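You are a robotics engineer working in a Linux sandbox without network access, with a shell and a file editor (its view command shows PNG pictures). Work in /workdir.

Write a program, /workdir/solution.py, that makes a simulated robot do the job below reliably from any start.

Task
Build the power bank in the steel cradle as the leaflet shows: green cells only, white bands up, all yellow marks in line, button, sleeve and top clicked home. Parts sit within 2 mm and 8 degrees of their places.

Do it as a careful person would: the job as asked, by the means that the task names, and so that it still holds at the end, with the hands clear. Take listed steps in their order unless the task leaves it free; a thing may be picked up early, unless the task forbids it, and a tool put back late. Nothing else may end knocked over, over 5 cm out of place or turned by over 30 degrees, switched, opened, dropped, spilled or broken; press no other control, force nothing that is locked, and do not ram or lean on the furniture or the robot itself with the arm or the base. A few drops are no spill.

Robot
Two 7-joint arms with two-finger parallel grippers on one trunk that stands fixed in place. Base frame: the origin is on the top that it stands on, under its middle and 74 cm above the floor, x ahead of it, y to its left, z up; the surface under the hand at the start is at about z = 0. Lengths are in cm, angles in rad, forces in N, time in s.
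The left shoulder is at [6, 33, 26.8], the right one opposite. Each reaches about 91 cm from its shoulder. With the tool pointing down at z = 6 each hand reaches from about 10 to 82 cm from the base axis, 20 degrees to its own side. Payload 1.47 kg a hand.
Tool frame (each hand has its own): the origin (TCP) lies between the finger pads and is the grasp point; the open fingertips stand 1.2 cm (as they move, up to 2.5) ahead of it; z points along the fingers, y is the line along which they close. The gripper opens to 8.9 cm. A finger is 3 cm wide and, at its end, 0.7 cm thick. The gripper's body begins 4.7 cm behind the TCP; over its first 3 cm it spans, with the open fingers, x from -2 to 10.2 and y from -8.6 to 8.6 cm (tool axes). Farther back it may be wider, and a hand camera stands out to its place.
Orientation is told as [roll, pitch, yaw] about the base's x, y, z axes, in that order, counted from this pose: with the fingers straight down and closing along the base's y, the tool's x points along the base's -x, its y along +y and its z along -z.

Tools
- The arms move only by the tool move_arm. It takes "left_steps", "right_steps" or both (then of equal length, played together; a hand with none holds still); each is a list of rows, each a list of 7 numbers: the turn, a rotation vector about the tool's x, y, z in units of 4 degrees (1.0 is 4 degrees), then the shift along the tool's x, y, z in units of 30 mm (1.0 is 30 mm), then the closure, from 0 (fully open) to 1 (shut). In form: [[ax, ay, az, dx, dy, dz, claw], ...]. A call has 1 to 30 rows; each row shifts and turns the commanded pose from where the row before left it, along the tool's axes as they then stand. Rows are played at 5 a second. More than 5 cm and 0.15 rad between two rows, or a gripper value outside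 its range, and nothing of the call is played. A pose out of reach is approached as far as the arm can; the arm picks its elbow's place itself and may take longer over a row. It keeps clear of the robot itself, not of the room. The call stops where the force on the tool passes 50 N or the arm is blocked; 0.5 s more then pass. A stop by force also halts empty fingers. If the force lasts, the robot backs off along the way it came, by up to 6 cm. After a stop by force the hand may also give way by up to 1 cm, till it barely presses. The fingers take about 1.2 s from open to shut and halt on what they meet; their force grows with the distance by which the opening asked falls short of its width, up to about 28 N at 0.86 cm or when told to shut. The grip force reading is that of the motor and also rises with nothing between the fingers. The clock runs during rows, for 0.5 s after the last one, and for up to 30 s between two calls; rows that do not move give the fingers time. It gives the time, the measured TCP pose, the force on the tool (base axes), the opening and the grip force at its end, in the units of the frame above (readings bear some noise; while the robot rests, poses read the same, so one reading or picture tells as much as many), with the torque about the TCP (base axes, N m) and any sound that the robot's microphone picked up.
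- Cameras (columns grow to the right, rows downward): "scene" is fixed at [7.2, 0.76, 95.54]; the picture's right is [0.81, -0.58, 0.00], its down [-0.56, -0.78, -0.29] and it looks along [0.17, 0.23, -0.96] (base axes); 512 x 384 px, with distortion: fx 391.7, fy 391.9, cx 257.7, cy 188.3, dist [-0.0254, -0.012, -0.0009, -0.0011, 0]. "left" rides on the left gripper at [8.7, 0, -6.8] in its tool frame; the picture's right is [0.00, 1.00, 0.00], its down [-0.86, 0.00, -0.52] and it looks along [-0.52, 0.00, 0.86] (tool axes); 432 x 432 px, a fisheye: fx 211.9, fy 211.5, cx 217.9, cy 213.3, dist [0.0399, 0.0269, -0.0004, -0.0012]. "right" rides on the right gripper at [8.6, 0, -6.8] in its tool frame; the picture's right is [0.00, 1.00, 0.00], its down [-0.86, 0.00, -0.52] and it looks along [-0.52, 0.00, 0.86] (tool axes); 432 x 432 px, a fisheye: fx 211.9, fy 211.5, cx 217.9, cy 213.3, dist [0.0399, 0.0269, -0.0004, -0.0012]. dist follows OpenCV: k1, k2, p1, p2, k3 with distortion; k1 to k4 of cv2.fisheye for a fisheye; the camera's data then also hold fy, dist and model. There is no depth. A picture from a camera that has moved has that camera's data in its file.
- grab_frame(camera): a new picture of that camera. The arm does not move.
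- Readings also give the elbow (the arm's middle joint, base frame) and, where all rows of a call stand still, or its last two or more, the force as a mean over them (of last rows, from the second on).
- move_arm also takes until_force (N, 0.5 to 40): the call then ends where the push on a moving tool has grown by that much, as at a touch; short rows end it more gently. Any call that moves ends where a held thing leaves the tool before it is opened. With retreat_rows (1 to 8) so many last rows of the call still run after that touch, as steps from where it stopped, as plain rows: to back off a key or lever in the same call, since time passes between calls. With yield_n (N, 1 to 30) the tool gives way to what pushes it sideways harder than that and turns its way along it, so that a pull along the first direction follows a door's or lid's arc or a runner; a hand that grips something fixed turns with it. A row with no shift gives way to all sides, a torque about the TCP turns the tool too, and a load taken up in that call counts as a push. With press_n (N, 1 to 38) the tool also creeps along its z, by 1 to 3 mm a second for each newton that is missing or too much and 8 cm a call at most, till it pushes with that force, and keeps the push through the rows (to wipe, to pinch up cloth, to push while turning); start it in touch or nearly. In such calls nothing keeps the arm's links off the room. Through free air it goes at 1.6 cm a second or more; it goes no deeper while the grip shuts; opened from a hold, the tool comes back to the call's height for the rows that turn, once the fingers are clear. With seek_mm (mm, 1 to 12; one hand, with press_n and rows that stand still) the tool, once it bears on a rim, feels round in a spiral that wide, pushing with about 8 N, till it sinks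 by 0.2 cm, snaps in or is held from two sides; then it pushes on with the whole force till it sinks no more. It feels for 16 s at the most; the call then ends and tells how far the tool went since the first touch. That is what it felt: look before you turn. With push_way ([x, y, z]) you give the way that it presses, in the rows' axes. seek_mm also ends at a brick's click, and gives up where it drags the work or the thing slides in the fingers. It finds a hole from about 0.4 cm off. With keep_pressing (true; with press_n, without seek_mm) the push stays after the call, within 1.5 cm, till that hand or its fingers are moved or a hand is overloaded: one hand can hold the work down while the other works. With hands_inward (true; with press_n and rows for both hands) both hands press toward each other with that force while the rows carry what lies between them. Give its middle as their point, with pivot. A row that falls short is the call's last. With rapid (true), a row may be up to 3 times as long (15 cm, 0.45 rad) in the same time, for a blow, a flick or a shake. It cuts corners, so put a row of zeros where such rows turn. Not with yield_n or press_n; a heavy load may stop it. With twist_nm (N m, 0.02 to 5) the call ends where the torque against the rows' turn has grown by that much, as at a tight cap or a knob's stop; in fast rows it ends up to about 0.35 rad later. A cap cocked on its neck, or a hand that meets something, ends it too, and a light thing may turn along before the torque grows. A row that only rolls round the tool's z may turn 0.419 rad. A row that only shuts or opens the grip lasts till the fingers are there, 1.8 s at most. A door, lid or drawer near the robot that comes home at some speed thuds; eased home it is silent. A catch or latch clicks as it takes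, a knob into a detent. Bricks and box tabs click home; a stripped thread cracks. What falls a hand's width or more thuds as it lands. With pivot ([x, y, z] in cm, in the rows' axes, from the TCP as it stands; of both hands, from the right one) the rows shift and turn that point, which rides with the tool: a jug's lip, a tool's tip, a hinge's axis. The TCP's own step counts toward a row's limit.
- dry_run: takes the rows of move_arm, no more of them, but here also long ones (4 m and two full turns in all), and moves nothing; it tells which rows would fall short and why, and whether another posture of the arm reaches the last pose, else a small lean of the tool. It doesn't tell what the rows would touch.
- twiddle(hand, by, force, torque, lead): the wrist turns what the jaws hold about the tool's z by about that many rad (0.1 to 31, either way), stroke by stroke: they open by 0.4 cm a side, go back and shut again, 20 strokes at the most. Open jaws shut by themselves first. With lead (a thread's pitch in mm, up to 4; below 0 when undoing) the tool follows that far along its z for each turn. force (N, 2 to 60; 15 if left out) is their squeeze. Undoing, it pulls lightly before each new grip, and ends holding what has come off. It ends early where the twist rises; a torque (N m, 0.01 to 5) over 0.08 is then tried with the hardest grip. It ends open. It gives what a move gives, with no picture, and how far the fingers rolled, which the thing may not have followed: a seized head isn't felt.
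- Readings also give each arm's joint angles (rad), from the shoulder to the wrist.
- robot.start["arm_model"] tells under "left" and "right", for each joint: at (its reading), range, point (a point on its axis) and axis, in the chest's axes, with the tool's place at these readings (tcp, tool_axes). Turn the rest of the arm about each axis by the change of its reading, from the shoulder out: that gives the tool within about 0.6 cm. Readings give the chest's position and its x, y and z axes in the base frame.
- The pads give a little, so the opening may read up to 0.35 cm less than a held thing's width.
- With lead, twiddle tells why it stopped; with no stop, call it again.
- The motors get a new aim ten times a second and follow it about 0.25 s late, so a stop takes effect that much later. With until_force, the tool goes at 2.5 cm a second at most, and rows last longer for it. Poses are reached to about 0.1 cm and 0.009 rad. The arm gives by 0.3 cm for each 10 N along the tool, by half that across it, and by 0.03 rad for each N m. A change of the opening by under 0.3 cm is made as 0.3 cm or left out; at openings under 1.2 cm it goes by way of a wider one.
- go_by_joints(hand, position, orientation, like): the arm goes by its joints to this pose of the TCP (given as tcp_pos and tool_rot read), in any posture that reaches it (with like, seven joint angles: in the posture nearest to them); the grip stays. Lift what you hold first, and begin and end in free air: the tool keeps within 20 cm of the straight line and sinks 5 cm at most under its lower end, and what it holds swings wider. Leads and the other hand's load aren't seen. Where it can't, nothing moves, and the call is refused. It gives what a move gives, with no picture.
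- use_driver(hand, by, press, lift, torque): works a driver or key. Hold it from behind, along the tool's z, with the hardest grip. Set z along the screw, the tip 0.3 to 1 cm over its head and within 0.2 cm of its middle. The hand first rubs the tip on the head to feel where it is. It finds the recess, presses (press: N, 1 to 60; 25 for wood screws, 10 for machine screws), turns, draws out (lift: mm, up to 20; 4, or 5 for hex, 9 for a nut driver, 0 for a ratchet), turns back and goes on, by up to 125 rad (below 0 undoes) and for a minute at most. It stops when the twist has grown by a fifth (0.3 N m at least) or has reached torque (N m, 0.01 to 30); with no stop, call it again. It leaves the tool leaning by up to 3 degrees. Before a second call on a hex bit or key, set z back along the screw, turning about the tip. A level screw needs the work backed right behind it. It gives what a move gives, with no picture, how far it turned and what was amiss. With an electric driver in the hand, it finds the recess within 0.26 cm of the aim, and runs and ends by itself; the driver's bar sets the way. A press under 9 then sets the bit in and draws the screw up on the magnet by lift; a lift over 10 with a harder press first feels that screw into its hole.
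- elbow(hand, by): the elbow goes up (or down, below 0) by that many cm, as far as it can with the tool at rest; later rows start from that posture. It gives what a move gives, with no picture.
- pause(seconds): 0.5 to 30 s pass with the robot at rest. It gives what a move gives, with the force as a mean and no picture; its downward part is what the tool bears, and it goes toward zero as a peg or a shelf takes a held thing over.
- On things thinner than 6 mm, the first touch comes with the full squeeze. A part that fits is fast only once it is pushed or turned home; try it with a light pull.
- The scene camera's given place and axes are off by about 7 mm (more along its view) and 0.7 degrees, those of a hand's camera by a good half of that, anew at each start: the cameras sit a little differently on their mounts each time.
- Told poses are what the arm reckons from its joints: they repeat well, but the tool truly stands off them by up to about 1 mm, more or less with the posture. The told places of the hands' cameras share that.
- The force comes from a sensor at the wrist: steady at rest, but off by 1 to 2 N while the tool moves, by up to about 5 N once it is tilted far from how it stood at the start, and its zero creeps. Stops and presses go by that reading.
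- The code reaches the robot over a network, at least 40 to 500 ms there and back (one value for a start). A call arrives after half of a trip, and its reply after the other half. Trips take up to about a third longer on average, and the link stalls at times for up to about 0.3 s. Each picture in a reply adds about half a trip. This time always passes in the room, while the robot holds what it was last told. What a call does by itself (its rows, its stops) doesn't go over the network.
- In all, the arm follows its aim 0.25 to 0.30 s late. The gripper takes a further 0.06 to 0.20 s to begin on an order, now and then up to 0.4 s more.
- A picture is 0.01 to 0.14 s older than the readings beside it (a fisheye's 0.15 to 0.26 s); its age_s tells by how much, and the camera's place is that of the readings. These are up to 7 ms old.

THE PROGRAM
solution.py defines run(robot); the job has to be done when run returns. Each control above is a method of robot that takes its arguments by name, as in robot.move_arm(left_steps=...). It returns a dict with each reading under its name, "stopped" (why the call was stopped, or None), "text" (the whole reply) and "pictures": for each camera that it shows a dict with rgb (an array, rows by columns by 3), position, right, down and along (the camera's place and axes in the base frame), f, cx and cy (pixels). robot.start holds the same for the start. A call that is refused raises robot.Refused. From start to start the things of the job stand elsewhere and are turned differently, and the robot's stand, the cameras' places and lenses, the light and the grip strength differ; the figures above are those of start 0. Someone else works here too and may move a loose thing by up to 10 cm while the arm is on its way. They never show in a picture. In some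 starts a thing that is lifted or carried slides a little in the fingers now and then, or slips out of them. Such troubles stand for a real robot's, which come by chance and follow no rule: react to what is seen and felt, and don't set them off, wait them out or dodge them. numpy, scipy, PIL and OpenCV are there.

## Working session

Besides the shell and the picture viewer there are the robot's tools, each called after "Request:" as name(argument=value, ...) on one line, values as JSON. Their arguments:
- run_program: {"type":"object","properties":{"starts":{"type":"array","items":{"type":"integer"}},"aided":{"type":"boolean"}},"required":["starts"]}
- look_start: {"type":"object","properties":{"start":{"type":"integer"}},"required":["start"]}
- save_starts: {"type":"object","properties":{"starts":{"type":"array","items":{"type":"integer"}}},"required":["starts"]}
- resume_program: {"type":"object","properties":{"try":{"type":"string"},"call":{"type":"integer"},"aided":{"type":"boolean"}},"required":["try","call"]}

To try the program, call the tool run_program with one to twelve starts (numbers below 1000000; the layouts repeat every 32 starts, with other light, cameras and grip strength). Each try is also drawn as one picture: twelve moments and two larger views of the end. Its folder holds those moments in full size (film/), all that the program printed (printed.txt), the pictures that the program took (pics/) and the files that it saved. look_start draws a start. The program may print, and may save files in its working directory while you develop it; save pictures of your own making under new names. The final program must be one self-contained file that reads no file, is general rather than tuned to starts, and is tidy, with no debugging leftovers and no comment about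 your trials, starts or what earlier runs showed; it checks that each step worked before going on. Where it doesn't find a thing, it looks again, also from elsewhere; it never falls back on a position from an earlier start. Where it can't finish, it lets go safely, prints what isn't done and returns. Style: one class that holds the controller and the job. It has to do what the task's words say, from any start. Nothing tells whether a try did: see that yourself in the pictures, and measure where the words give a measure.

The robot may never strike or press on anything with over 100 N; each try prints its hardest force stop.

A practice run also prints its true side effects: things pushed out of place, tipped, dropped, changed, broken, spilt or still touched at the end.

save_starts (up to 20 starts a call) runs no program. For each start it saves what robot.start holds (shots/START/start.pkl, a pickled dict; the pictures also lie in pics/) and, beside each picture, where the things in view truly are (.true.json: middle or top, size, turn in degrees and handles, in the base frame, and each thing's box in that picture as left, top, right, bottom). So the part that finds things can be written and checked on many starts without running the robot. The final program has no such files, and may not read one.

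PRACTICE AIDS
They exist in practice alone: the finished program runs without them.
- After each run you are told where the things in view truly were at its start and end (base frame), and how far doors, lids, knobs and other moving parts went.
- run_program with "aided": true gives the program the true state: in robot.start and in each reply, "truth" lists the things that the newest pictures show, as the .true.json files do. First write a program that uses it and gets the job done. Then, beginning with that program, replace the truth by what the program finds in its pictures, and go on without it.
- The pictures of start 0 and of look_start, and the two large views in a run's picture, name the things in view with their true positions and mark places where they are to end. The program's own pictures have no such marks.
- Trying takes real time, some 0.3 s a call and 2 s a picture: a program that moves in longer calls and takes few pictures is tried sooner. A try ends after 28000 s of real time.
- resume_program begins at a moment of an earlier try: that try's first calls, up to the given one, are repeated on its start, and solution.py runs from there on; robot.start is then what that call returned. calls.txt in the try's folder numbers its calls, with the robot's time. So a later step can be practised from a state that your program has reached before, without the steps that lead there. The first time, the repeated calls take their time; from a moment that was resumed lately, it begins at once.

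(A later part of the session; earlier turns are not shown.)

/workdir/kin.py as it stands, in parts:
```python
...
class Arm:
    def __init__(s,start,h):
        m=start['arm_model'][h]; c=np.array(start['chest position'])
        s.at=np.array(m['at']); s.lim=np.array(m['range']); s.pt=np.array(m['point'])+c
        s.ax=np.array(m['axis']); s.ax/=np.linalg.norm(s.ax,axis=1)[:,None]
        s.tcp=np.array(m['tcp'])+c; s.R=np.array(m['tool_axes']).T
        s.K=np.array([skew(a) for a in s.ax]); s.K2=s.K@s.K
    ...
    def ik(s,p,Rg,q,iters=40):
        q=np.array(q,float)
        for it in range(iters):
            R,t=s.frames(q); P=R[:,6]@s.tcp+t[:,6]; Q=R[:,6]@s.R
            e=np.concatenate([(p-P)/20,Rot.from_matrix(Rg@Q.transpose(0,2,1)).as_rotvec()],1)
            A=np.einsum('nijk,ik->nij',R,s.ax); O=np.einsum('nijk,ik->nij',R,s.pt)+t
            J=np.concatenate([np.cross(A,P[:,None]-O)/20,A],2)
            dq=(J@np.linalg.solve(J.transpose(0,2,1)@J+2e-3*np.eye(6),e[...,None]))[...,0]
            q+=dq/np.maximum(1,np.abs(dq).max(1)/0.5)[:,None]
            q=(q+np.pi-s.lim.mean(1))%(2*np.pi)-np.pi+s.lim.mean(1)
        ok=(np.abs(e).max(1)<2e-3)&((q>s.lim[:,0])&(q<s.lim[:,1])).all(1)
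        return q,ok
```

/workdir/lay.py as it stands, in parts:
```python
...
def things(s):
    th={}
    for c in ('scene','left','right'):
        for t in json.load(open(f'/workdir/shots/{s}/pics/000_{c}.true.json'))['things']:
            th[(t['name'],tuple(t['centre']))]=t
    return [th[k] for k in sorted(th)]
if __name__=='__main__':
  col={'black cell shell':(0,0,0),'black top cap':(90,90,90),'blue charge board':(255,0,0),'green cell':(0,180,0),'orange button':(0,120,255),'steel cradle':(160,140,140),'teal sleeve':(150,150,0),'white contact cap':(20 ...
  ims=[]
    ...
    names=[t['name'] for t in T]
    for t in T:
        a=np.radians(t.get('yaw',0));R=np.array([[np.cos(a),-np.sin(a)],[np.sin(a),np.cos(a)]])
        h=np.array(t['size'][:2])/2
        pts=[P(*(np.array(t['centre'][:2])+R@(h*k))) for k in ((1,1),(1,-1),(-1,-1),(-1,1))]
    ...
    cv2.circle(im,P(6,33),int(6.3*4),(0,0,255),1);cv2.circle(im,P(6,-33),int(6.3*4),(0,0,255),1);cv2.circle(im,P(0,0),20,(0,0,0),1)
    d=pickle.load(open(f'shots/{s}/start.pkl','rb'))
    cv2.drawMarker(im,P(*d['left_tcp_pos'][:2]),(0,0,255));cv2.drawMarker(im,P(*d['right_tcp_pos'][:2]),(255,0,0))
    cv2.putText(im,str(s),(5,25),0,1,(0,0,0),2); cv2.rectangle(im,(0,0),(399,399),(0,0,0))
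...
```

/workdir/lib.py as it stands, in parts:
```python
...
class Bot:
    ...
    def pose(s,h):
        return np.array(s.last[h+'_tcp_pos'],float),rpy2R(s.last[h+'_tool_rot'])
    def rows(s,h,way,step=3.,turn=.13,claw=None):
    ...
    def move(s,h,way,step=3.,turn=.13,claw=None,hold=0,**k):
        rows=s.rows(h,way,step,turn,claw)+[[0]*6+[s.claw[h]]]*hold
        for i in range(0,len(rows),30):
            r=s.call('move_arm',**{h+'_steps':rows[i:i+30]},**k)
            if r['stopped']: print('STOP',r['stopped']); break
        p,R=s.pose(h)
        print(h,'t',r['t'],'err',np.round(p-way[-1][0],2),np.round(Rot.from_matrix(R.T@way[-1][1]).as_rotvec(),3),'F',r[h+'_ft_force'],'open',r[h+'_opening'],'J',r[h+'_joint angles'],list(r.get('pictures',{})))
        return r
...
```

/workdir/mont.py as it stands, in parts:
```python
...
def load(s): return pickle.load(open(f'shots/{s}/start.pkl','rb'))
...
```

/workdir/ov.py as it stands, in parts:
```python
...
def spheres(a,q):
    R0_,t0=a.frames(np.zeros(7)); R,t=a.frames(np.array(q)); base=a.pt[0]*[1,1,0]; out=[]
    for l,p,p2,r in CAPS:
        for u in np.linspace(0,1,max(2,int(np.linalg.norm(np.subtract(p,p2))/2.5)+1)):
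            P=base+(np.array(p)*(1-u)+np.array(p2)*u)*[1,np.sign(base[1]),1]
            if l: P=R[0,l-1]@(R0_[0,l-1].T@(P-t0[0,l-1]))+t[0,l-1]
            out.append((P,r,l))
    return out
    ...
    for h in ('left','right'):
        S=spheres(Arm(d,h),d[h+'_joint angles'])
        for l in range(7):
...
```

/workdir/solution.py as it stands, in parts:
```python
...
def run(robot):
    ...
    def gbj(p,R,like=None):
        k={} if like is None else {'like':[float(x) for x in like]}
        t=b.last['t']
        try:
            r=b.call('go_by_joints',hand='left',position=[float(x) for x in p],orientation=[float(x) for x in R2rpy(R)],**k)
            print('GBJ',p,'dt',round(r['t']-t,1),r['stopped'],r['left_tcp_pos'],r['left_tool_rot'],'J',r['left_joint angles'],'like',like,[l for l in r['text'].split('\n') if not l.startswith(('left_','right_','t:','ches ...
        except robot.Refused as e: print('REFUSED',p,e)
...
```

View /workdir/v/a.png

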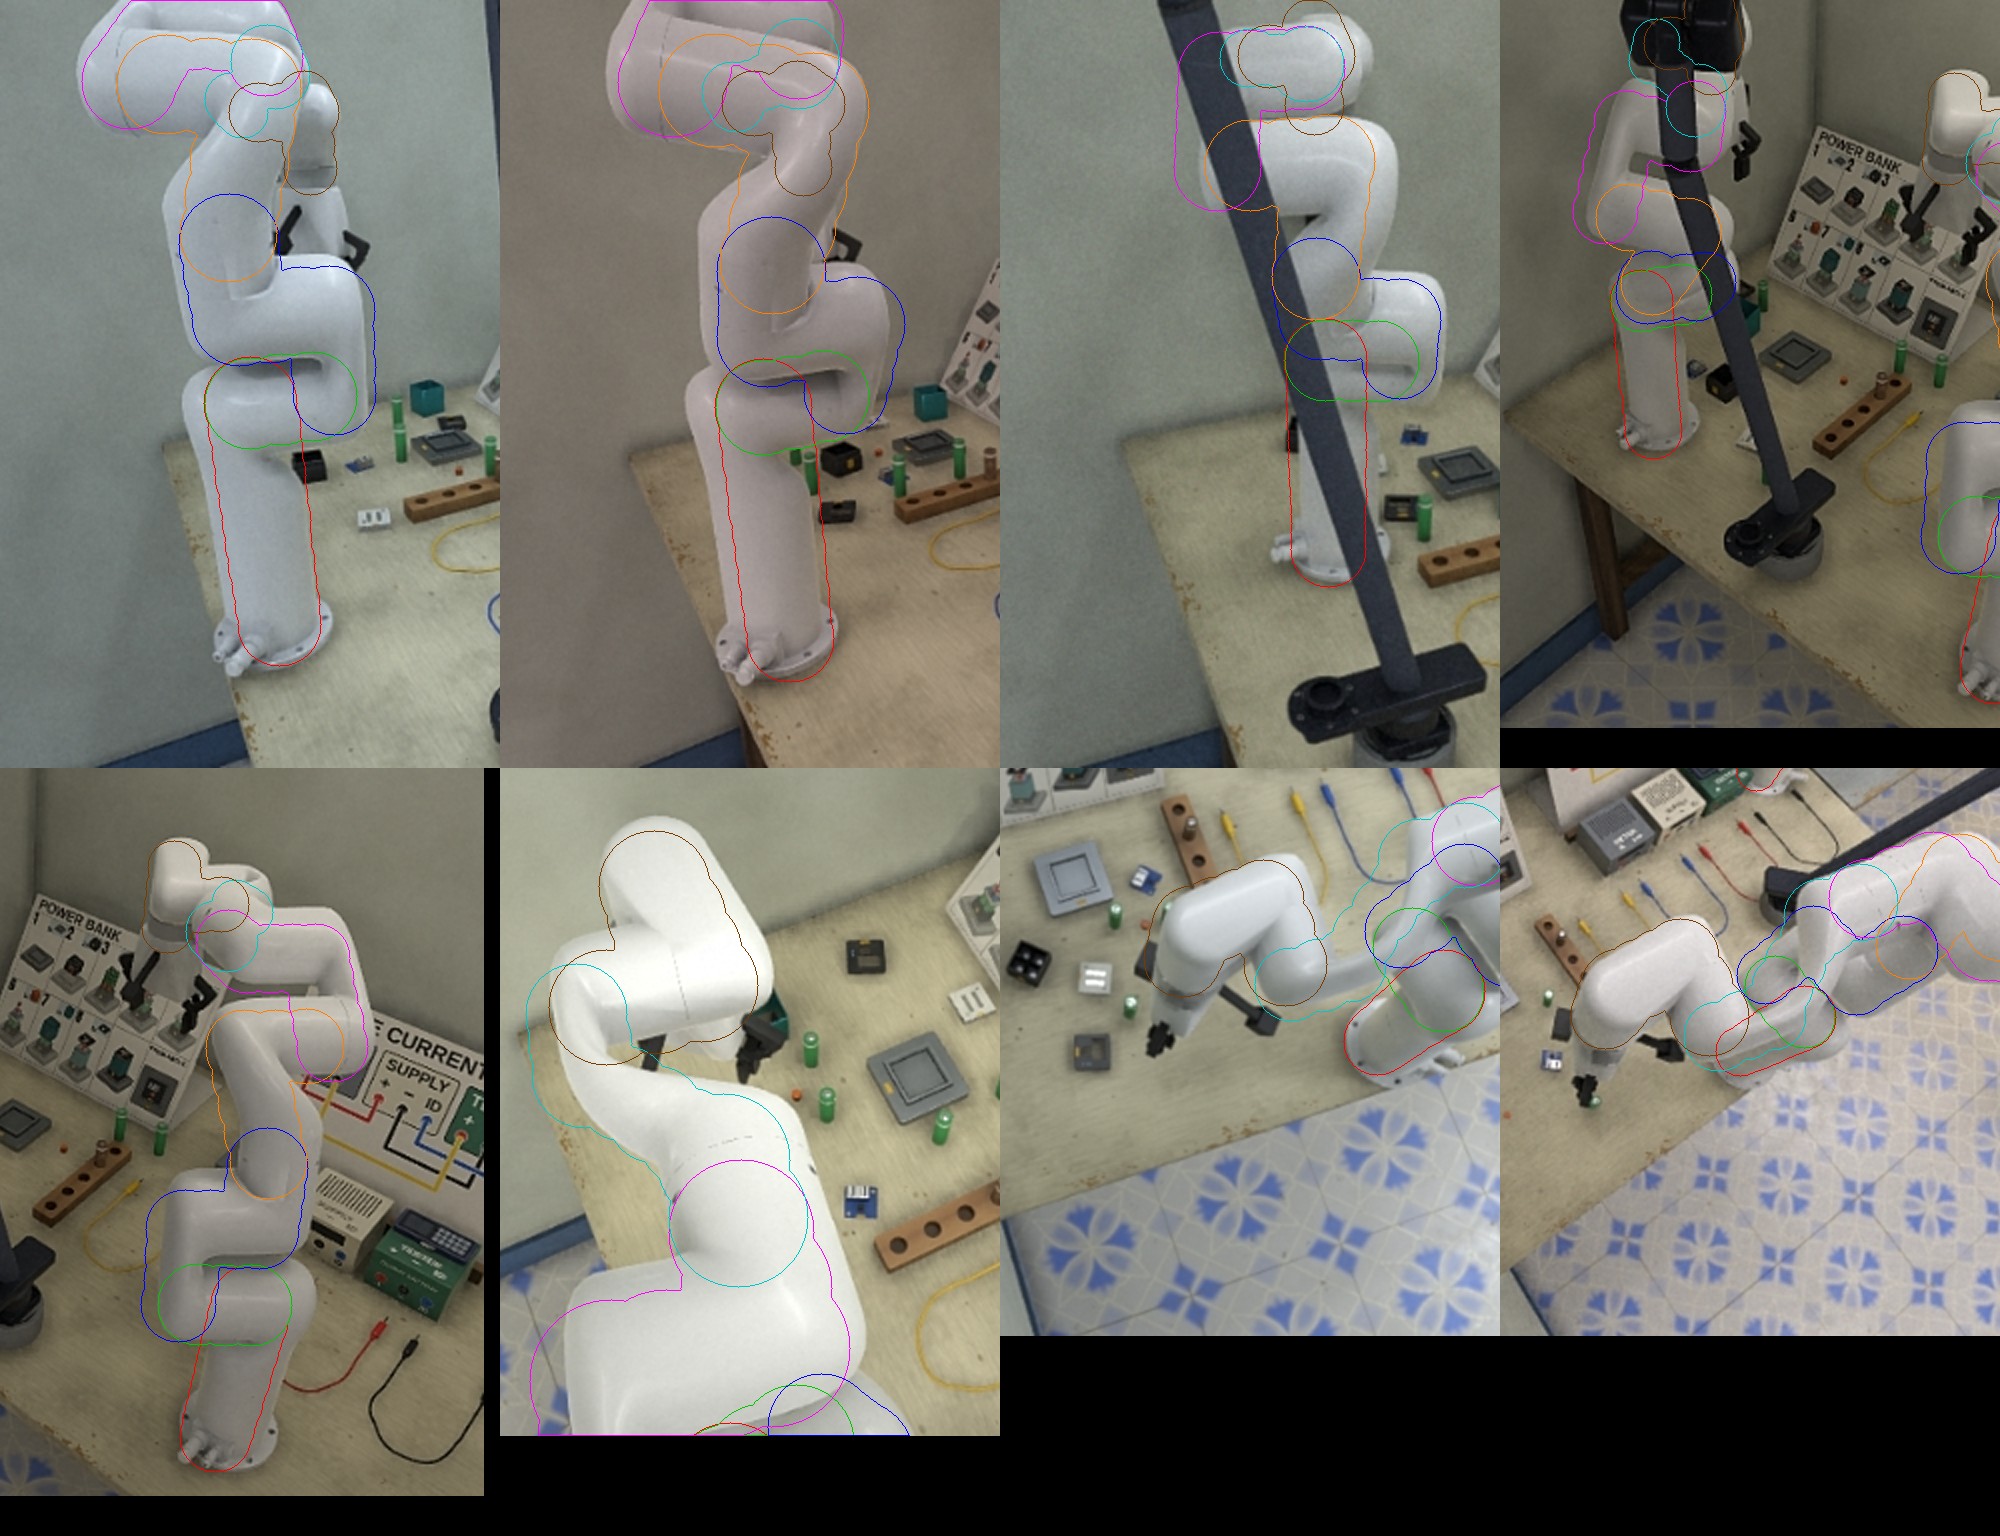

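```bash
mkdir -p /workdir/src; cd /workdir; cat > src/m0.py <<'EOF'
import itertools
from types import SimpleNamespace as Record

import cv2
import numpy as np
from scipy.spatial.transform import Rotation

UP = np.array([0.0, 0.0, 1.0])
TOOL_DOWN = np.diag([-1.0, 1.0, -1.0])
FULL_OPENING = 8.88

# Capsules of the left arm standing upright (link, from, to, radius); the right arm mirrors it.
ARM_CAPSULES = [
    (0, (0, 0, 3), (0, 0, 26.8), 5.0), (1, (0, 0, 26.8), (0, -6, 26.8), 4.8),
    (2, (0, -8, 26.8), (0, -8, 36.5), 4.7), (2, (0, -8, 36.5), (0, 0, 36.5), 4.7),
    (2, (0, 0, 36.5), (0, 0, 44), 4.7), (3, (0, 0, 45), (5.25, -3, 56.1), 4.5),
    (3, (5.25, -3, 56.1), (5.25, 5, 56.1), 4.4), (4, (5.25, 7.5, 56.1), (-2.5, 7.5, 64), 4.3),
    (4, (-2.5, 7.5, 64), (-2.5, 0, 64), 4.3), (4, (-2.5, 0, 64), (-2.5, 0, 71), 4.2),
    (5, (-2.5, 0, 72), (-2.5, 0, 76), 4.0), (5, (-2.5, 0, 76), (-2.5, 6, 85), 3.2),
    (5, (-2.5, 6, 85), (-2.5, 6, 90.4), 3.6), (6, (-2.5, 4.5, 90.4), (-2.5, -2, 90.4), 4.2),
    (6, (-2.5, -2, 90.4), (-10.1, 0, 88.5), 4.2), (6, (-10.1, 0, 88.5), (-10.1, 0, 101), 4.0)]
MAST_CAPSULES = [((0, 0, 2), (0, 0, 8), 7.5), ((1, 0, 8), (1, 0, 95), 4.0)]


def pose(position=(0, 0, 0), turn=(0, 0, 0)):
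    """4 x 4 transform from a position and a rotation vector or matrix."""
    T = np.eye(4)
    T[:3, :3] = turn if np.ndim(turn) == 2 else Rotation.from_rotvec(turn).as_matrix()
    T[:3, 3] = position
    return T


def flat_pose(x, y, yaw=0.0, z=0.0):
    return pose((x, y, z), (0, 0, yaw))


def inverse(T):
    return pose(-T[:3, :3].T @ T[:3, 3], T[:3, :3].T)


def apply(T, points):
    return np.asarray(points, float) @ T[:3, :3].T + T[:3, 3]


def turn_between(A, B):
    """Rotation vector that takes pose A's axes to B's, in A's axes."""
    return Rotation.from_matrix(A[:3, :3].T @ B[:3, :3]).as_rotvec()


def yaw_of(T):
    return np.arctan2(T[1, 0], T[0, 0])


def wrap(angle):
    return (angle + np.pi) % (2 * np.pi) - np.pi


def spin(axis, angles):
    """Rotation matrices about one axis for an array of angles."""
    K = np.cross(np.eye(3), axis)
    a = np.asarray(angles)[..., None, None]
    return np.eye(3) + np.sin(a) * K + (1 - np.cos(a)) * (K @ K)


def beads(start, end, radius):
    """A capsule as a row of spheres [x, y, z, radius]."""
    count = int(np.linalg.norm(np.subtract(end, start)) / (0.8 * radius)) + 2
    return np.column_stack([np.linspace(start, end, count), np.full(count, radius)])


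def tip_ahead(opening):
    """How far the fingertips stand ahead of the TCP; the fingers swing on 5.5 cm links."""
    return np.sqrt(5.5 ** 2 - (opening / 2 - 0.9) ** 2) - 2.94


class Setback(Exception):
    """A step did not work out; the message says what was seen or felt."""


EOF
cat > src/m1.py <<'EOF'
    # ------------------------------------------------------------------ the link to the robot

    def call(self, control, **arguments):
        reply = getattr(self.robot, control)(**arguments)
        self.state.update(reply)
        return reply

    def reading(self, name, hand=None):
        return np.array(self.state[f"{hand or self.hand}_{name}"], float)

    def joints(self, hand=None):
        return self.reading("joint angles", hand)

    def tool(self, hand=None):
        turn = Rotation.from_euler("xyz", self.reading("tool_rot", hand)).as_matrix()
        return pose(self.reading("tcp_pos", hand), turn @ TOOL_DOWN)

    def opening(self, hand=None):
        return float(np.clip(self.reading("opening", hand), 0, FULL_OPENING))

    def rows(self, goal, step=2.0):
        """Rows of move_arm for the straight line from the tool's pose to the goal."""
        here = self.tool()
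        turn, shift = turn_between(here, goal), goal[:3, 3] - here[:3, 3]
        count = int(min(29, max(np.linalg.norm(shift) / step, np.linalg.norm(turn) / 0.1))) + 1
        rows = []
        for i in range(count):
            axes = here[:3, :3] @ Rotation.from_rotvec(turn * i / count).as_matrix()
            row = [*np.degrees(turn / count) / 4, *axes.T @ shift / count / 3, self.claw[self.hand]]
            rows.append([float(value) for value in row])
        return rows

    def play(self, rows, **options):
        return self.call("move_arm", **{f"{self.hand}_steps": rows}, **options)

    def still(self, count):
        return [[0.0] * 6 + [self.claw[self.hand]] for _ in range(count)]

    def line(self, goal, step=2.0, **options):
        return self.play(self.rows(goal, step), **options)

    def set_fingers(self, opening):
        self.claw[self.hand] = float(np.clip(1 - opening / FULL_OPENING, 0, 1))
        return self.play(self.still(2))

    # ------------------------------------------------------------------ kinematics

    def read_arm(self, hand):
        """The arm's joint axes, tool pose and body with all joints at zero."""
        model = self.robot.start["arm_model"][hand]
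        chest = pose(self.state["chest position"], np.transpose(self.state["chest axes"]))
        arm = Record(limits=np.array(model["range"]), points=apply(chest, model["point"]),
                     axes=np.array(model["axis"]) @ chest[:3, :3].T,
                     tool=chest @ pose(model["tcp"], np.transpose(model["tool_axes"])))
        arm.axes /= np.linalg.norm(arm.axes, axis=1)[:, None]
        links = self.links(arm, -np.array([model["at"]]))[0]
        arm.points = np.array([apply(T, p) for T, p in zip(links[1:], arm.points)])
        arm.axes = np.round([T[:3, :3] @ a for T, a in zip(links[1:], arm.axes)])
        arm.tool = links[7] @ arm.tool
        arm.tool[:3, :3] = np.round(arm.tool[:3, :3])
        arm.foot = arm.points[0] * [1, 1, 0]
        mirror = [1, np.sign(arm.foot[1]), 1]
        parts = [beads(arm.foot + np.multiply(a, mirror), arm.foot + np.multiply(b, mirror), r)
                 for _, a, b, r in ARM_CAPSULES]
        arm.spheres = np.vstack(parts)
        arm.link = np.repeat([capsule[0] for capsule in ARM_CAPSULES], [len(p) for p in parts])
        return arm

    @staticmethod
    def links(arm, postures):
        """For each posture, the displacement of the foot and of each of the seven links."""
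        moves = np.tile(np.eye(4), (len(postures), 8, 1, 1))
        for i, (axis, point) in enumerate(zip(arm.axes, arm.points)):
            joint = moves[:, i + 1].copy()
            joint[:, :3, :3] = spin(axis, postures[:, i])
            joint[:, :3, 3] = point - joint[:, :3, :3] @ point
            moves[:, i + 1] = moves[:, i] @ joint
        return moves

    def tools_at(self, postures, hand=None):
        arm = self.arms[hand or self.hand]
        return self.links(arm, np.atleast_2d(postures))[:, 7] @ arm.tool

    def postures_for(self, goal, last_joint=None):
        """Postures that put the tool at the goal, in closed form for many last joint angles."""
        arm = self.arms[self.hand]
        shoulder, elbow, wrist = arm.points[[0, 3, 5]]
        way = arm.axes[0, 2]
        q7 = np.linspace(*arm.limits[6], 240) if last_joint is None else last_joint
        move = goal @ inverse(arm.tool)
        back = spin(arm.axes[6], -q7)
        R6 = move[:3, :3] @ back
        reach = shoulder - apply(move, back @ (wrist - arm.points[6]) + arm.points[6])
        fore, upper = wrist - elbow, shoulder - elbow
        with np.errstate(invalid="ignore"):
            bend = (fore @ fore + upper @ upper - (reach ** 2).sum(1)) / 2
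            bend = np.arccos(bend / np.linalg.norm(fore) / np.linalg.norm(upper))
            q4 = (np.arctan2(*upper[::2]) - np.arctan2(*fore[::2])) % (2 * np.pi) - bend
            u = np.einsum("nji,nj->ni", R6, reach)
            v = spin(arm.axes[3], -q4) @ upper - fore
            spread = np.arccos(v[:, 2] / np.hypot(u[:, 0], u[:, 2]))
        found = []
        for wrist_side, shoulder_side in itertools.product((1, -1), repeat=2):
            q6 = np.arctan2(-u[:, 0], u[:, 2]) + wrist_side * spread
            w = np.einsum("nij,nj->ni", spin(arm.axes[5], q6), u)
            q5 = way * (np.arctan2(v[:, 1], v[:, 0]) - np.arctan2(w[:, 1], w[:, 0]))
            R3 = R6 @ spin(arm.axes[5], -q6) @ spin(arm.axes[4], -q5) @ spin(arm.axes[3], -q4)
            q2 = shoulder_side * np.arccos(np.clip(R3[:, 2, 2], -1, 1))
            q1 = way * np.arctan2(shoulder_side * R3[:, 1, 2], shoulder_side * R3[:, 0, 2])
            q3 = way * np.arctan2(shoulder_side * R3[:, 2, 1], -shoulder_side * R3[:, 2, 0])
            found.append(np.column_stack([wrap(q1), q2, wrap(q3), q4, wrap(q5), wrap(q6), q7]))
        found = np.vstack(found)
        return found[self.within_limits(found)]

    def within_limits(self, postures):
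        low, high = self.arms[self.hand].limits.T
        return ((postures > low + 0.05) & (postures < high - 0.05)).all(1)

    def follow(self, postures, goal):
        """The postures after the least joint motion to a nearby goal, and which got there."""
        arm = self.arms[self.hand]
        postures = postures.copy()
        for _ in range(4):
            links = self.links(arm, postures)
            tools = links[:, 7] @ arm.tool
            turn = Rotation.from_matrix(goal[:3, :3] @ tools[:, :3, :3].transpose(0, 2, 1))
            error = np.hstack([(goal[:3, 3] - tools[:, :3, 3]) / 20, turn.as_rotvec()])
            axes = np.einsum("nijk,ik->nij", links[:, 1:, :3, :3], arm.axes)
            points = np.einsum("nijk,ik->nij", links[:, 1:, :3, :3], arm.points)
            lever = tools[:, None, :3, 3] - points - links[:, 1:, :3, 3]
            J = np.concatenate([np.cross(axes, lever) / 20, axes], 2)
            normal = J.transpose(0, 2, 1) @ J + 1e-3 * np.eye(6)
            postures += (J @ np.linalg.solve(normal, error[..., None]))[..., 0]
        return postures, (np.abs(error).max(1) < 3e-3) & self.within_limits(postures)

    # ------------------------------------------------------------------ keeping clear

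    @staticmethod
    def hand_spheres(opening):
        """The gripper and its camera as spheres in the tool frame, the finger pads last."""
        tip, pad = tip_ahead(opening), opening / 2
        body = [beads((0, -3, -6.9), (0, 3, -6.9), 2.3), beads((0, -2.5, -10), (0, 2.5, -10), 3.2),
                beads((2, 0, -12.5), (8, 0, -8.5), 1.5), [[8.9, 0, -7.5, 2.2]]]
        pads = []
        for side in (1, -1):
            knuckle = (0, side * (pad + 2.6), tip - 6.1)
            body.append(beads((0, side * 3.5, -9.1), knuckle, 1.6))
            body.append(beads(knuckle, (0, side * (pad + 1.1), tip - 4.4), 1.4))
            for back, r in ((0.3, 0.38), (0.9, 0.4), (1.6, 0.45), (2.4, 0.5), (3.2, 0.6)):
                pads.append(np.linspace((r - 1.55, side * (pad + r), tip - back, r),
                                        (1.55 - r, side * (pad + r), tip - back, r), 4))
        return np.vstack(body), np.vstack(pads)

    def body_spheres(self, hand):
        """Where an arm and its gripper now are, as spheres in the base frame."""
        arm = self.arms[hand]
        links = self.links(arm, self.joints(hand)[None])[0]
        own = [[*apply(links[i], s[:3]), s[3]] for i, s in zip(arm.link, arm.spheres)]
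        gripper = np.vstack(self.hand_spheres(self.opening(hand)))
        gripper[:, :3] = apply(self.tool(hand), gripper[:, :3])
        return np.vstack([own, gripper])

    def surroundings(self, opening, ignore=(), load=None):
        """All that a clearance test needs: the moving spheres and the things in their way."""
        body, pads = self.hand_spheres(opening)
        fine = pads if load is None else np.vstack([pads, load])
        boxes = self.furniture() + [box for thing in self.things if thing not in ignore
                                    for box in self.boxes_of(thing)]
        other = "right" if self.hand == "left" else "left"
        fixed = np.vstack([self.body_spheres(other), *(beads(*c) for c in MAST_CAPSULES)])
        moving = np.vstack([body, fine])
        return Record(spheres=moving, fine=np.arange(len(moving)) >= len(body), fixed=fixed,
                      into=np.array([inverse(T) for T, _ in boxes]),
                      half=np.array([half for _, half in boxes]))

    @staticmethod
    def box_gaps(centres, world):
        """Distance from each point to the nearest box."""
        into = world.into[:, :3].astype(np.float32)
        local = centres.reshape(-1, 3).astype(np.float32) @ into[:, :, :3].reshape(-1, 3).T
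        beyond = np.abs(local.reshape(len(local), -1, 3) + into[:, :, 3]) - world.half.astype("f")
        np.maximum(beyond, 0, out=beyond)
        return np.sqrt(np.einsum("nbk,nbk->nb", beyond, beyond).min(1)).reshape(centres.shape[:-1])

    @staticmethod
    def sphere_gaps(a, a_radii, b, b_radii):
        """Least gap between two sets of spheres, for each posture."""
        square = ((a * a).sum(-1)[..., None] + (b * b).sum(-1)[..., None, :]
                  - 2 * a @ np.swapaxes(b, -1, -2))
        return (np.sqrt(np.maximum(square, 0)) - a_radii[:, None] - b_radii).min((-1, -2))

    def hand_room(self, tools, world):
        """Spare room (cm) round the gripper and its load; below zero it is too close."""
        centres = world.spheres[:, :3] @ tools[:, :3, :3].transpose(0, 2, 1) + tools[:, None, :3, 3]
        gaps = self.box_gaps(centres, world)
        gaps = np.where(world.fine, gaps, np.minimum(gaps, centres[..., 2]))
        return (gaps - world.spheres[:, 3] - np.where(world.fine, 0.15, 0.5)).min(1)

    def arm_room(self, postures, world):
        """Spare room (cm) between the arm and the room, the other arm and itself."""
        arm = self.arms[self.hand]
        links = self.links(arm, postures)
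        tools = links[:, 7] @ arm.tool
        gripper = world.spheres[~world.fine | (np.arange(len(world.fine)) % 4 == 0)]
        own = links[:, arm.link, :3, :3] @ arm.spheres[:, :3, None]
        centres = np.concatenate([
            own[..., 0] + links[:, arm.link, :3, 3],
            gripper[:, :3] @ tools[:, :3, :3].transpose(0, 2, 1) + tools[:, None, :3, 3]], 1)
        radii = np.concatenate([arm.spheres[:, 3], gripper[:, 3]])
        link = np.concatenate([arm.link, np.full(len(gripper), 7)])
        swing = (link > 1) & (link < 7)
        gaps = np.minimum(self.box_gaps(centres[:, swing], world), centres[:, swing, 2] - 6)
        room = (gaps - radii[swing]).min(1) - 2.0
        near = world.fixed[np.linalg.norm(world.fixed[:, :2] - arm.foot[:2], axis=1) < 85]
        out = link > 1
        room = np.minimum(room, self.sphere_gaps(centres[:, out], radii[out],
                                                 near[:, :3], near[:, 3]) - 2.5)
        for outer, inner in ((link >= 6, link <= 3), (link == 5, link <= 2), (link == 7, link == 4),
                             (link == 7, (link == 5) & (radii > 3.9)), (link == 3, link == 0)):
            room = np.minimum(room, self.sphere_gaps(centres[:, outer], radii[outer],
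                                                     centres[:, inner], radii[inner]) - SELF_GAP)
        return room

    def posture_along(self, way, world, near):
        """A posture at way[0] from which the tool can go along the way, or None."""
        if self.hand_room(np.array(way), world).min() < 0:
            return None
        starts = self.postures_for(way[0])
        effort = np.linalg.norm((starts - near) * JOINT_WEIGHTS, axis=1)
        starts, effort = (values[np.argsort(effort)][:400:2] for values in (starts, effort))
        postures, room = starts, np.full(len(starts), 4.0)
        low, high = self.arms[self.hand].limits.T
        for goal in way:
            if len(starts):
                before = postures
                postures, good = self.follow(before, goal)
                slack = 15 * np.minimum(postures - low, high - postures).min(1)
                room = np.minimum(np.minimum(room, slack), self.arm_room(postures, world))
                good &= (room > 0) & (np.abs(postures - before).max(1) < 0.4)
                starts, postures, room, effort = (x[good] for x in (starts, postures, room, effort))
        if not len(starts):
            return None
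        cost = effort + 2.0 * (1 - room / 4) ** 2
        return Record(posture=starts[cost.argmin()], cost=cost.min(), room=room[cost.argmin()])

    def route(self, start, goal, world):
        """Postures to pass through, by two trees grown toward each other; None if there is none."""
        def spare(postures):
            tools = self.tools_at(postures)
            lowest = (tools[:, 2, :3] @ world.spheres[:, :3].T + tools[:, 2, 3:]).min(1)
            return np.min([self.arm_room(postures, world), self.hand_room(tools, world) - 1.0,
                           lowest - 3.0, 20 * (-tools[:, 2, 2] - 0.6)], axis=0)

        ends = np.array([start, goal])
        allowed = np.minimum(spare(ends), 0) - 0.05

        def free_share(a, b):
            count = int(np.abs((b - a) * JOINT_WEIGHTS).max() / 0.03) + 2
            postures = np.linspace(a, b, count)
            away = np.abs((postures[:, None] - ends) * JOINT_WEIGHTS).max(2)
            needed = (allowed * np.clip(1.5 - away / 0.3, 0, 1)).min(1)
            blocked = np.flatnonzero(spare(postures) < needed)
            return 1.0 if not len(blocked) else max(blocked[0] - 2, 0) / (count - 1)

        def grow(tree, target):
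            branch = min(tree, key=lambda b: np.linalg.norm((b[-1] - target) * JOINT_WEIGHTS))
            share = free_share(branch[-1], target)
            if share > 0:
                branch = branch + [branch[-1] + share * (target - branch[-1])]
                tree.append(branch)
            return branch, share == 1

        low, high = self.arms[self.hand].limits.T
        trees, path = ([[start]], [[goal]]), [start, goal]
        if free_share(start, goal) == 1:
            return path
        for attempt in range(400):
            target = start + self.random.uniform(-0.1, 1.1) * (goal - start)
            target = target + self.random.normal(0, 0.25 + attempt / 200, 7)
            near, _ = grow(trees[attempt % 2], np.clip(target, low + 0.06, high - 0.06))
            far, met = grow(trees[1 - attempt % 2], near[-1])
            if met:
                path = (near + far[-2::-1])[::-1 if attempt % 2 else 1]
                break
        else:
            return None
        short = [path.pop(0)]
        while path:
            last = next((i for i in range(len(path) - 1, 0, -1)
                         if free_share(short[-1], path[i]) == 1), 0)
            short.append(path[last])
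            path = path[last + 1:]
        return short

    def travel(self, goal, world):
        """Takes the arm to a posture by a free route, in short legs that keep to that route."""
        path = self.route(self.joints(), goal, world)
        if path is None:
            raise Setback("there is no free route for the arm")
        for a, b in zip(path, path[1:]):
            legs = int(np.abs((b - a) * JOINT_WEIGHTS).max() / 0.6) + 1
            for posture in np.linspace(a, b, legs + 1)[1:]:
                T = self.tools_at(posture)[0]
                angles = Rotation.from_matrix(T[:3, :3] @ TOOL_DOWN).as_euler("xyz")
                try:
                    reply = self.call("go_by_joints", hand=self.hand, position=T[:3, 3].tolist(),
                                      orientation=angles.tolist(), like=posture.tolist())
                except self.robot.Refused as refusal:
                    raise Setback(f"the robot refused a move ({refusal})") from None
                if reply["stopped"]:
                    raise Setback(f"a move was stopped ({reply['stopped']})")
                if np.abs(self.joints() - posture).max() > 0.3:
                    raise Setback("the arm took another posture than the one asked for")

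EOF
cat > t_reach.py <<'EOF'
import pickle,time,json,sys
from lay import things
src=open('src/m0.py').read()+'''
SELF_GAP=1.0
JOINT_WEIGHTS=np.array([1,1,1,1,.7,.7,.35])
class Job:
    def __init__(self,robot):
        self.robot=robot; self.state=dict(robot.start); self.hand='left'; self.claw={'left':0.,'right':0.}
        self.arms={h:self.read_arm(h) for h in ('left','right')}; self.random=np.random.default_rng(0)
    def furniture(self):
        B=[((-35,0,50),(5,150,150)),((0,42,50),(150,5,150)),((18,-3.5,1.1),(2,10.8,1.1)),((18,.8,3.5),(.9,.9,3.5)),((54,13.5,4.7),(19.5,5.5,4.7)),((54,29.4,14),(21,7.8,14))]
        out=[(self.cradle@pose(c),np.array(h,float)) for c,h in B]
        out.append((self.cradle@pose((0,22.5,13.3),(-0.42,0,0)),np.array([21,.6,14.6])))
        return out
    def boxes_of(self,t): return [(t.pose@pose((0,0,t.size[2]/2)),np.array(t.size)/2)]
'''+open('src/m1.py').read()
exec(src)
np.set_printoptions(precision=2,suppress=True,linewidth=200)
def cradle_of(s):
    T=things(s)
    m=[t for t in T if t['name']=='bench meter'][0]
    return flat_pose(*m['centre'][:2],np.radians(m['yaw']))@flat_pose(-40.5,-13.5)
if __name__=='__main__':
  L=pickle.load(open('runs/004_start0/log.pkl','rb'))
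  j=Job(Record(start=L[0][2])); j.cradle=cradle_of(0); j.things=[]
  for n,k,r in L[1::2]:
    j.state.update(r); w=j.surroundings(8.88); q=j.joints()
    t=time.time(); Q=j.postures_for(j.tool()); t=time.time()-t
    print(r['left_tcp_pos'],j.arm_room(q[None],w),len(Q),np.abs(Q-q).max(1).min(),np.abs(j.tools_at(Q)-j.tool()).max(),t)
  names={'black cell shell':(5,1.6),'green cell':(1.8,5.2),'white contact cap':(4.5,.15),'blue charge board':(2.7,.5),'orange button':(1.2,.15),'teal sleeve':(5,3.4),'black top cap':(5,.15)}
  for s in range(32):
    d=pickle.load(open(f'shots/{s}/start.pkl','rb')); j=Job(Record(start=d)); j.cradle=cradle_of(s)
    j.state['right_joint angles']=[0.602,-0.553,-0.134,2.224,-0.068,1.466,-2.646]; j.state['right_tcp_pos']=[35,-20,34]
    j.things=[Record(name=t['name'],size=t['size'],pose=flat_pose(*t['centre'][:2],np.radians(t['yaw'])),id=i) for i,t in enumerate(things(s)) if t['name'] in names]
    for t in j.things: t.__class__
    allth=list(j.things); out=[]; t0=time.time()
    cr=Record(id=-1,name='cr',size=(9.6,9.6,2.4),pose=j.cradle); 
    order=sorted(allth,key=lambda t:list(names).index(t.name))
    for n,t in enumerate(order):
        j.things=[cr]+order[n+1:]; wd,z=names[t.name]; w=j.surroundings(wd+1.2); res=None
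        yaws=np.arange(0,360,30) if wd<2 else (0,180) if wd<3 else (0,90,180,270)
        for lean in (0,15,-15,30,-30,40,-40):
            for y in yaws:
                G=t.pose@flat_pose(0,0,np.radians(y+90),z+1.5*abs(np.sin(np.radians(lean))))@pose(turn=TOOL_DOWN)@pose(turn=(0,np.radians(lean),0))@pose((0,0,-tip_ahead(wd)))
                r=j.posture_along([G@pose((0,0,-h)) for h in (7,5,3,1.5,0)],w,j.joints())
                if r and (res is None or r.cost<res[2]): res=(lean,int(y),round(float(r.cost),1),round(float(r.room),1))
            if res: break
        if res is None or res[0] or res[2]>3.5: out.append((t.name,t.pose[:2,3].tolist(),res))
    j.things=[cr]; w=j.surroundings(5)
    pl=[j.posture_along([j.cradle@flat_pose(0,0,y*np.pi/2,z)@pose(turn=TOOL_DOWN) for z in (18,15,12,9,6)],w,j.joints()) for y in range(4)]
    print(s,j.cradle[:2,3],[p and (round(float(p.cost),1),round(float(p.room),1)) for p in pl],out,round(time.time()-t0,1))
EOF
sed -i 's/thing not in ignore/all(thing is not t for t in ignore)/' src/m1.py; python3 t_reach.py
```

```text
Traceback (most recent call last):
  File "/workdir/t_reach.py", line 29, in <module>
    print(r['left_tcp_pos'],j.arm_room(q[None],w),len(Q),np.abs(Q-q).max(1).min(),np.abs(j.tools_at(Q)-j.tool()).max(),t)
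                            ~~~~~~~~~~^^^^^^^^^^^
  File "<string>", line 298, in arm_room
ValueError: all the input array dimensions except for the concatenation axis must match exactly, but along dimension 0, the array at index 0 has size 67 and the array at index 1 has size 1
```

```bash
cd /workdir; python3 - <<'EOF'
s=open('src/m1.py').read()
s=s.replace("""        own = links[:, arm.link, :3, :3] @ arm.spheres[:, :3, None]
""","""        own = links[:, arm.link]
""").replace("own[..., 0] + links[:, arm.link, :3, 3],","(own[..., :3, :3] @ arm.spheres[:, :3, None])[..., 0] + own[..., :3, 3],")
open('src/m1.py','w').write(s)
EOF
python3 t_reach.py
```

```text
[27.53, 37.22, 33.16] [3.24] 492 0.011700799741108159 0.013346270401513038 0.0023670196533203125
[41.93, 38.09, 26.94] [4.72] 307 0.0028193833372226473 0.01347194911407712 0.002170562744140625
[42.07, 26.87, 27.07] [4.12] 299 0.016322803152002185 0.014316612686819497 0.0021402835845947266
[42.0, 16.0, 27.04] [0.71] 284 0.012983279103245926 0.014755413408678919 0.002104043960571289
[39.99, 16.03, 15.96] [0.08] 300 0.011557849107411755 0.014626341303845436 0.0018482208251953125
[39.94, 26.99, 16.01] [1.53] 306 0.004846143511449741 0.014494860783798913 0.0032138824462890625
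[40.08, 37.97, 15.94] [3.48] 310 0.010223277968147704 0.013743349037184771 0.002633810043334961
[35.98, 26.97, 10.05] [3.09] 320 0.005059790794979424 0.013784767573049805 0.003368377685546875
[43.08, 23.57, 10.01] [3.79] 280 0.01621420097837667 0.014219788089398833 0.0031087398529052734
[28.97, 16.55, 9.94] [3.23] 322 0.09043518013826102 0.01413811051278202 0.0024445056915283203
[26.91, 23.34, 9.99] [1.37] 343 0.01672510709734687 0.012914509108682637 0.0029904842376708984
[26.08, 45.01, 9.98] [4.63] 342 0.004144279417121088 0.012834896738361579 0.0020384788513183594
[36.07, 43.96, 10.07] [6.56] 311 0.02733477304567944 0.013341867532133733 0.002758026123046875
0 [32.6 27. ] [(1.0, 3.5), (1.1, 2.3), (1.7, 3.7), (1.2, 3.6)] [('blue charge board', [21.5, 30.0], (0, 180, 3.7, 2.1)), ('teal sleeve', [14.5, 20.6], (0, 270, 3.7, 2.0))] 20.9
1 [56.29 31.38] [(1.0, 4.0), (0.9, 4.0), (1.9, 4.0), (1.4, 4.0)] [] 22.8
2 [32.6 27. ] [(0.7, 3.7), (0.9, 2.3), (1.6, 3.5), (1.1, 3.6)] [('black top cap', [3.3, 12.5], (-30, 270, 4.7, 1.0))] 19.5
3 [56.29 31.38] [(0.9, 4.0), (0.6, 4.0), (1.8, 4.0), (1.3, 4.0)] [] 24.1
4 [56.29 31.38] [(0.9, 4.0), (0.6, 4.0), (1.8, 4.0), (1.3, 4.0)] [] 19.7
5 [32.6 27. ] [(0.8, 3.7), (1.0, 2.3), (1.6, 3.6), (1.2, 3.6)] [('blue charge board', [5.0, 16.1], (0, 0, 4.5, 1.4))] 16.8
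6 [32.6 47. ] [(1.0, 4.0), (1.0, 4.0), (1.6, 4.0), (1.2, 4.0)] [] 23.1
7 [56.29 31.38] [(1.0, 4.0), (0.8, 4.0), (1.9, 4.0), (1.4, 4.0)] [] 18.2
8 [32.6 27. ] [(0.9, 3.7), (1.1, 2.3), (1.8, 3.5), (1.3, 3.6)] [('green cell', [9.5, 23.7], (-15, 240, 4.8, 1.2)), ('green cell', [15.0, 39.3], (0, 30, 4.5, 1.0)), ('white contact cap', [16.7, 23.3], (0, 270, 4.0, 1.1)), ('blue charge board', [5.0, 11.0], None)] 14.7
9 [56.29 31.38] [(1.0, 4.0), (0.8, 4.0), (1.9, 4.0), (1.4, 4.0)] [] 15.2
10 [56.29 31.38] [(1.2, 4.0), (1.1, 4.0), (2.0, 4.0), (1.5, 4.0)] [] 17.7
11 [56.29 31.38] [(1.1, 4.0), (0.9, 4.0), (1.9, 4.0), (1.5, 4.0)] [] 15.5
12 [32.6 47. ] [(0.9, 4.0), (0.9, 4.0), (1.6, 4.0), (1.2, 4.0)] [('black cell shell', [18.9, 37.6], (0, 90, 3.6, 3.6))] 17.7
13 [32.6 27. ] [(1.0, 3.5), (1.2, 2.3), (1.7, 3.7), (1.3, 3.5)] [('black cell shell', [19.0, 30.8], (0, 180, 3.9, 1.2)), ('white contact cap', [13.2, 18.7], (0, 0, 4.3, 1.0))] 10.8
14 [56.29 31.38] [(1.0, 4.0), (0.8, 4.0), (1.8, 4.0), (1.4, 4.0)] [] 14.7Traceback (most recent call last):
  File "/workdir/t_reach.py", line 32, in <module>
    d=pickle.load(open(f'shots/{s}/start.pkl','rb')); j=Job(Record(start=d)); j.cradle=cradle_of(s)
                                                                                       ~~~~~~~~~^^^
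  File "/workdir/t_reach.py", line 21, in cradle_of
    m=[t for t in T if t['name']=='bench meter'][0]
      ~~~~~~~~~~~~~~~~~~~~~~~~~~~~~~~~~~~~~~~~~~^^^
IndexError: list index out of range
```

```bash
cd /workdir; python3 - <<'EOF'
s=open('t_reach.py').read()
s=s.replace("    m=[t for t in T if t['name']=='bench meter'][0]","""    for t in T:
        if t['name']=='steel cradle': return flat_pose(*t['centre'][:2],np.radians(t['yaw']))
    m=[t for t in T if t['name']=='bench meter'][0]""").replace("for s in range(32):","for s in range(15,32):").replace("for n,k,r in L[1::2]:","for n,k,r in L[:0]:")
open('t_reach.py','w').write(s)
EOF
export OMP_NUM_THREADS=1 OPENBLAS_NUM_THREADS=1; python3 t_reach.py
```

```text
15 [56.3 31.4] [(1.1, 4.0), (0.9, 4.0), (1.9, 4.0), (1.5, 4.0)] [] 18.2
16 [56.29 31.38] [(0.9, 4.0), (0.7, 4.0), (1.8, 4.0), (1.3, 4.0)] [] 11.3
17 [32.6 47. ] [(0.9, 4.0), (0.9, 4.0), (1.6, 4.0), (1.1, 4.0)] [('blue charge board', [19.6, 34.7], (0, 180, 3.7, 1.7))] 19.2
18 [32.6 37. ] [(1.1, 3.5), (0.9, 3.5), (1.9, 3.5), (1.4, 3.5)] [('green cell', [2.0, 23.7], (0, 120, 5.7, 0.1))] 14.6
19 [56.29 31.38] [(1.5, 4.0), (1.4, 4.0), (2.2, 4.0), (1.8, 4.0)] [] 10.9
20 [27.6 42. ] [(1.6, 1.9), (1.5, 1.9), (2.4, 1.5), (2.0, 1.5)] [('green cell', [16.8, 31.3], (0, 90, 4.4, 0.5)), ('orange button', [4.8, 40.7], (-15, 60, 4.0, 1.4)), ('black top cap', [16.7, 37.6], (0, 90, 4.0, 0.7))] 10.1
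21 [32.6 27. ] [(0.8, 3.7), (1.1, 1.9), (1.6, 3.7), (1.2, 3.5)] [('orange button', [23.9, 39.7], (0, 210, 3.7, 1.4)), ('black top cap', [10.6, 16.8], (0, 270, 5.3, 1.1))] 9.0
22 [56.3 31.4] [(1.0, 4.0), (0.8, 4.0), (1.9, 4.0), (1.4, 4.0)] [] 9.9
23 [32.6 47. ] [(1.0, 4.0), (1.0, 4.0), (1.6, 4.0), (1.2, 4.0)] [('green cell', [10.0, 43.0], (0, 120, 4.5, 0.8))] 12.3
24 [32.6 27. ] [(1.0, 3.7), (1.2, 2.3), (1.8, 3.4), (1.4, 3.5)] [('white contact cap', [15.1, 28.3], (0, 90, 5.5, 0.2)), ('blue charge board', [3.1, 20.1], None), ('black top cap', [21.6, 47.2], (0, 180, 5.5, 0.7))] 9.3
25 [56.3 31.4] [(1.0, 4.0), (0.8, 4.0), (1.9, 4.0), (1.4, 4.0)] [] 7.1
26 [56.29 31.38] [(1.0, 4.0), (0.9, 4.0), (1.9, 4.0), (1.4, 4.0)] [] 11.9
27 [56.29 31.38] [(1.0, 4.0), (0.8, 4.0), (1.8, 4.0), (1.4, 4.0)] [] 10.5
28 [56.29 31.38] [(1.0, 4.0), (0.9, 4.0), (1.8, 4.0), (1.4, 4.0)] [] 9.1
29 [56.3 31.4] [(1.1, 4.0), (0.9, 4.0), (1.9, 4.0), (1.4, 4.0)] [] 10.7
30 [22.6 27. ] [(3.9, 1.7), (4.1, 1.5), (3.5, 2.0), (3.8, 1.3)] [('green cell', [13.9, 22.7], (0, 30, 3.9, 2.0)), ('white contact cap', [1.9, 22.6], (0, 90, 5.1, 0.7))] 7.7
31 [32.6 47. ] [(0.9, 4.0), (0.9, 4.0), (1.6, 4.0), (1.2, 4.0)] [('green cell', [53.3, 22.3], (-15, 330, 2.8, 1.6)), ('white contact cap', [12.7, 22.3], (0, 90, 4.6, 2.6))] 10.0
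```

```bash
cd /workdir; cat > mk_test.py <<'EOF'
import sys,re
t=open('t_reach.py').read()
mid=t[t.index("'''\nSELF_GAP")+3:t.index("'''+open('src/m1.py')")]
open('solution.py','w').write(open('src/m0.py').read()+mid+open('src/m1.py').read()+open(sys.argv[1]).read())
EOF
cat > x1.py <<'EOF'

def run(robot):
    import pickle
    global SELF_GAP
    np.set_printoptions(precision=2,suppress=True,linewidth=200)
    j=Job(robot); j.cradle=flat_pose(56.3,31.4,np.radians(-135))
    j.things=[Record(pose=flat_pose(55,38),size=(44,44,7))]
    rng=np.random.default_rng(1); data=[]
    SELF_GAP=1.0
    for n in range(400):
        if len(data)>=70: break
        op=rng.choice([3.,6.2]); w=j.surroundings(op)
        a=rng.uniform(-1.6,0.6); r=rng.uniform(10,20); lean=rng.choice([0,0,0,.26,-.26,.5,-.5])
        G=flat_pose(6+r*np.cos(a),33+r*np.sin(a),rng.uniform(-3.14,3.14),rng.uniform(7,18))@pose(turn=TOOL_DOWN)@pose(turn=(0,lean,0))
        p=j.posture_along([G],w,j.joints())
        if p is None: continue
        try:
            j.set_fingers(op)
            j.travel(p.posture,w)
        except Setback as e:
            print('SETBACK',e,p.room); data.append(('fail',op,p.posture,j.joints())); continue
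        data.append(('ok',op,p.posture,j.joints()))
        print('at',G[:3,3],round(p.room,1),'dq',np.abs(j.joints()-p.posture).max().round(3),j.state['t'])
        H=G.copy(); H[:2,3]-=5*np.array([np.cos(a),np.sin(a)]); H[2,3]-=3
        d=robot.dry_run(left_steps=j.rows(H,0.5))['text']
        r=j.line(H,0.5); print('  ',d[-150:],'|',np.linalg.norm(j.tool()[:3,3]-H[:3,3]).round(2),r['stopped'])
        data.append(('edge' if 'body' in d or 'itself' in d else 'other',op,d,j.joints()))
        j.line(G,0.5)
    pickle.dump(data,open('data.pkl','wb'))
EOF
python3 mk_test.py x1.py
```

```text
(no output)
```

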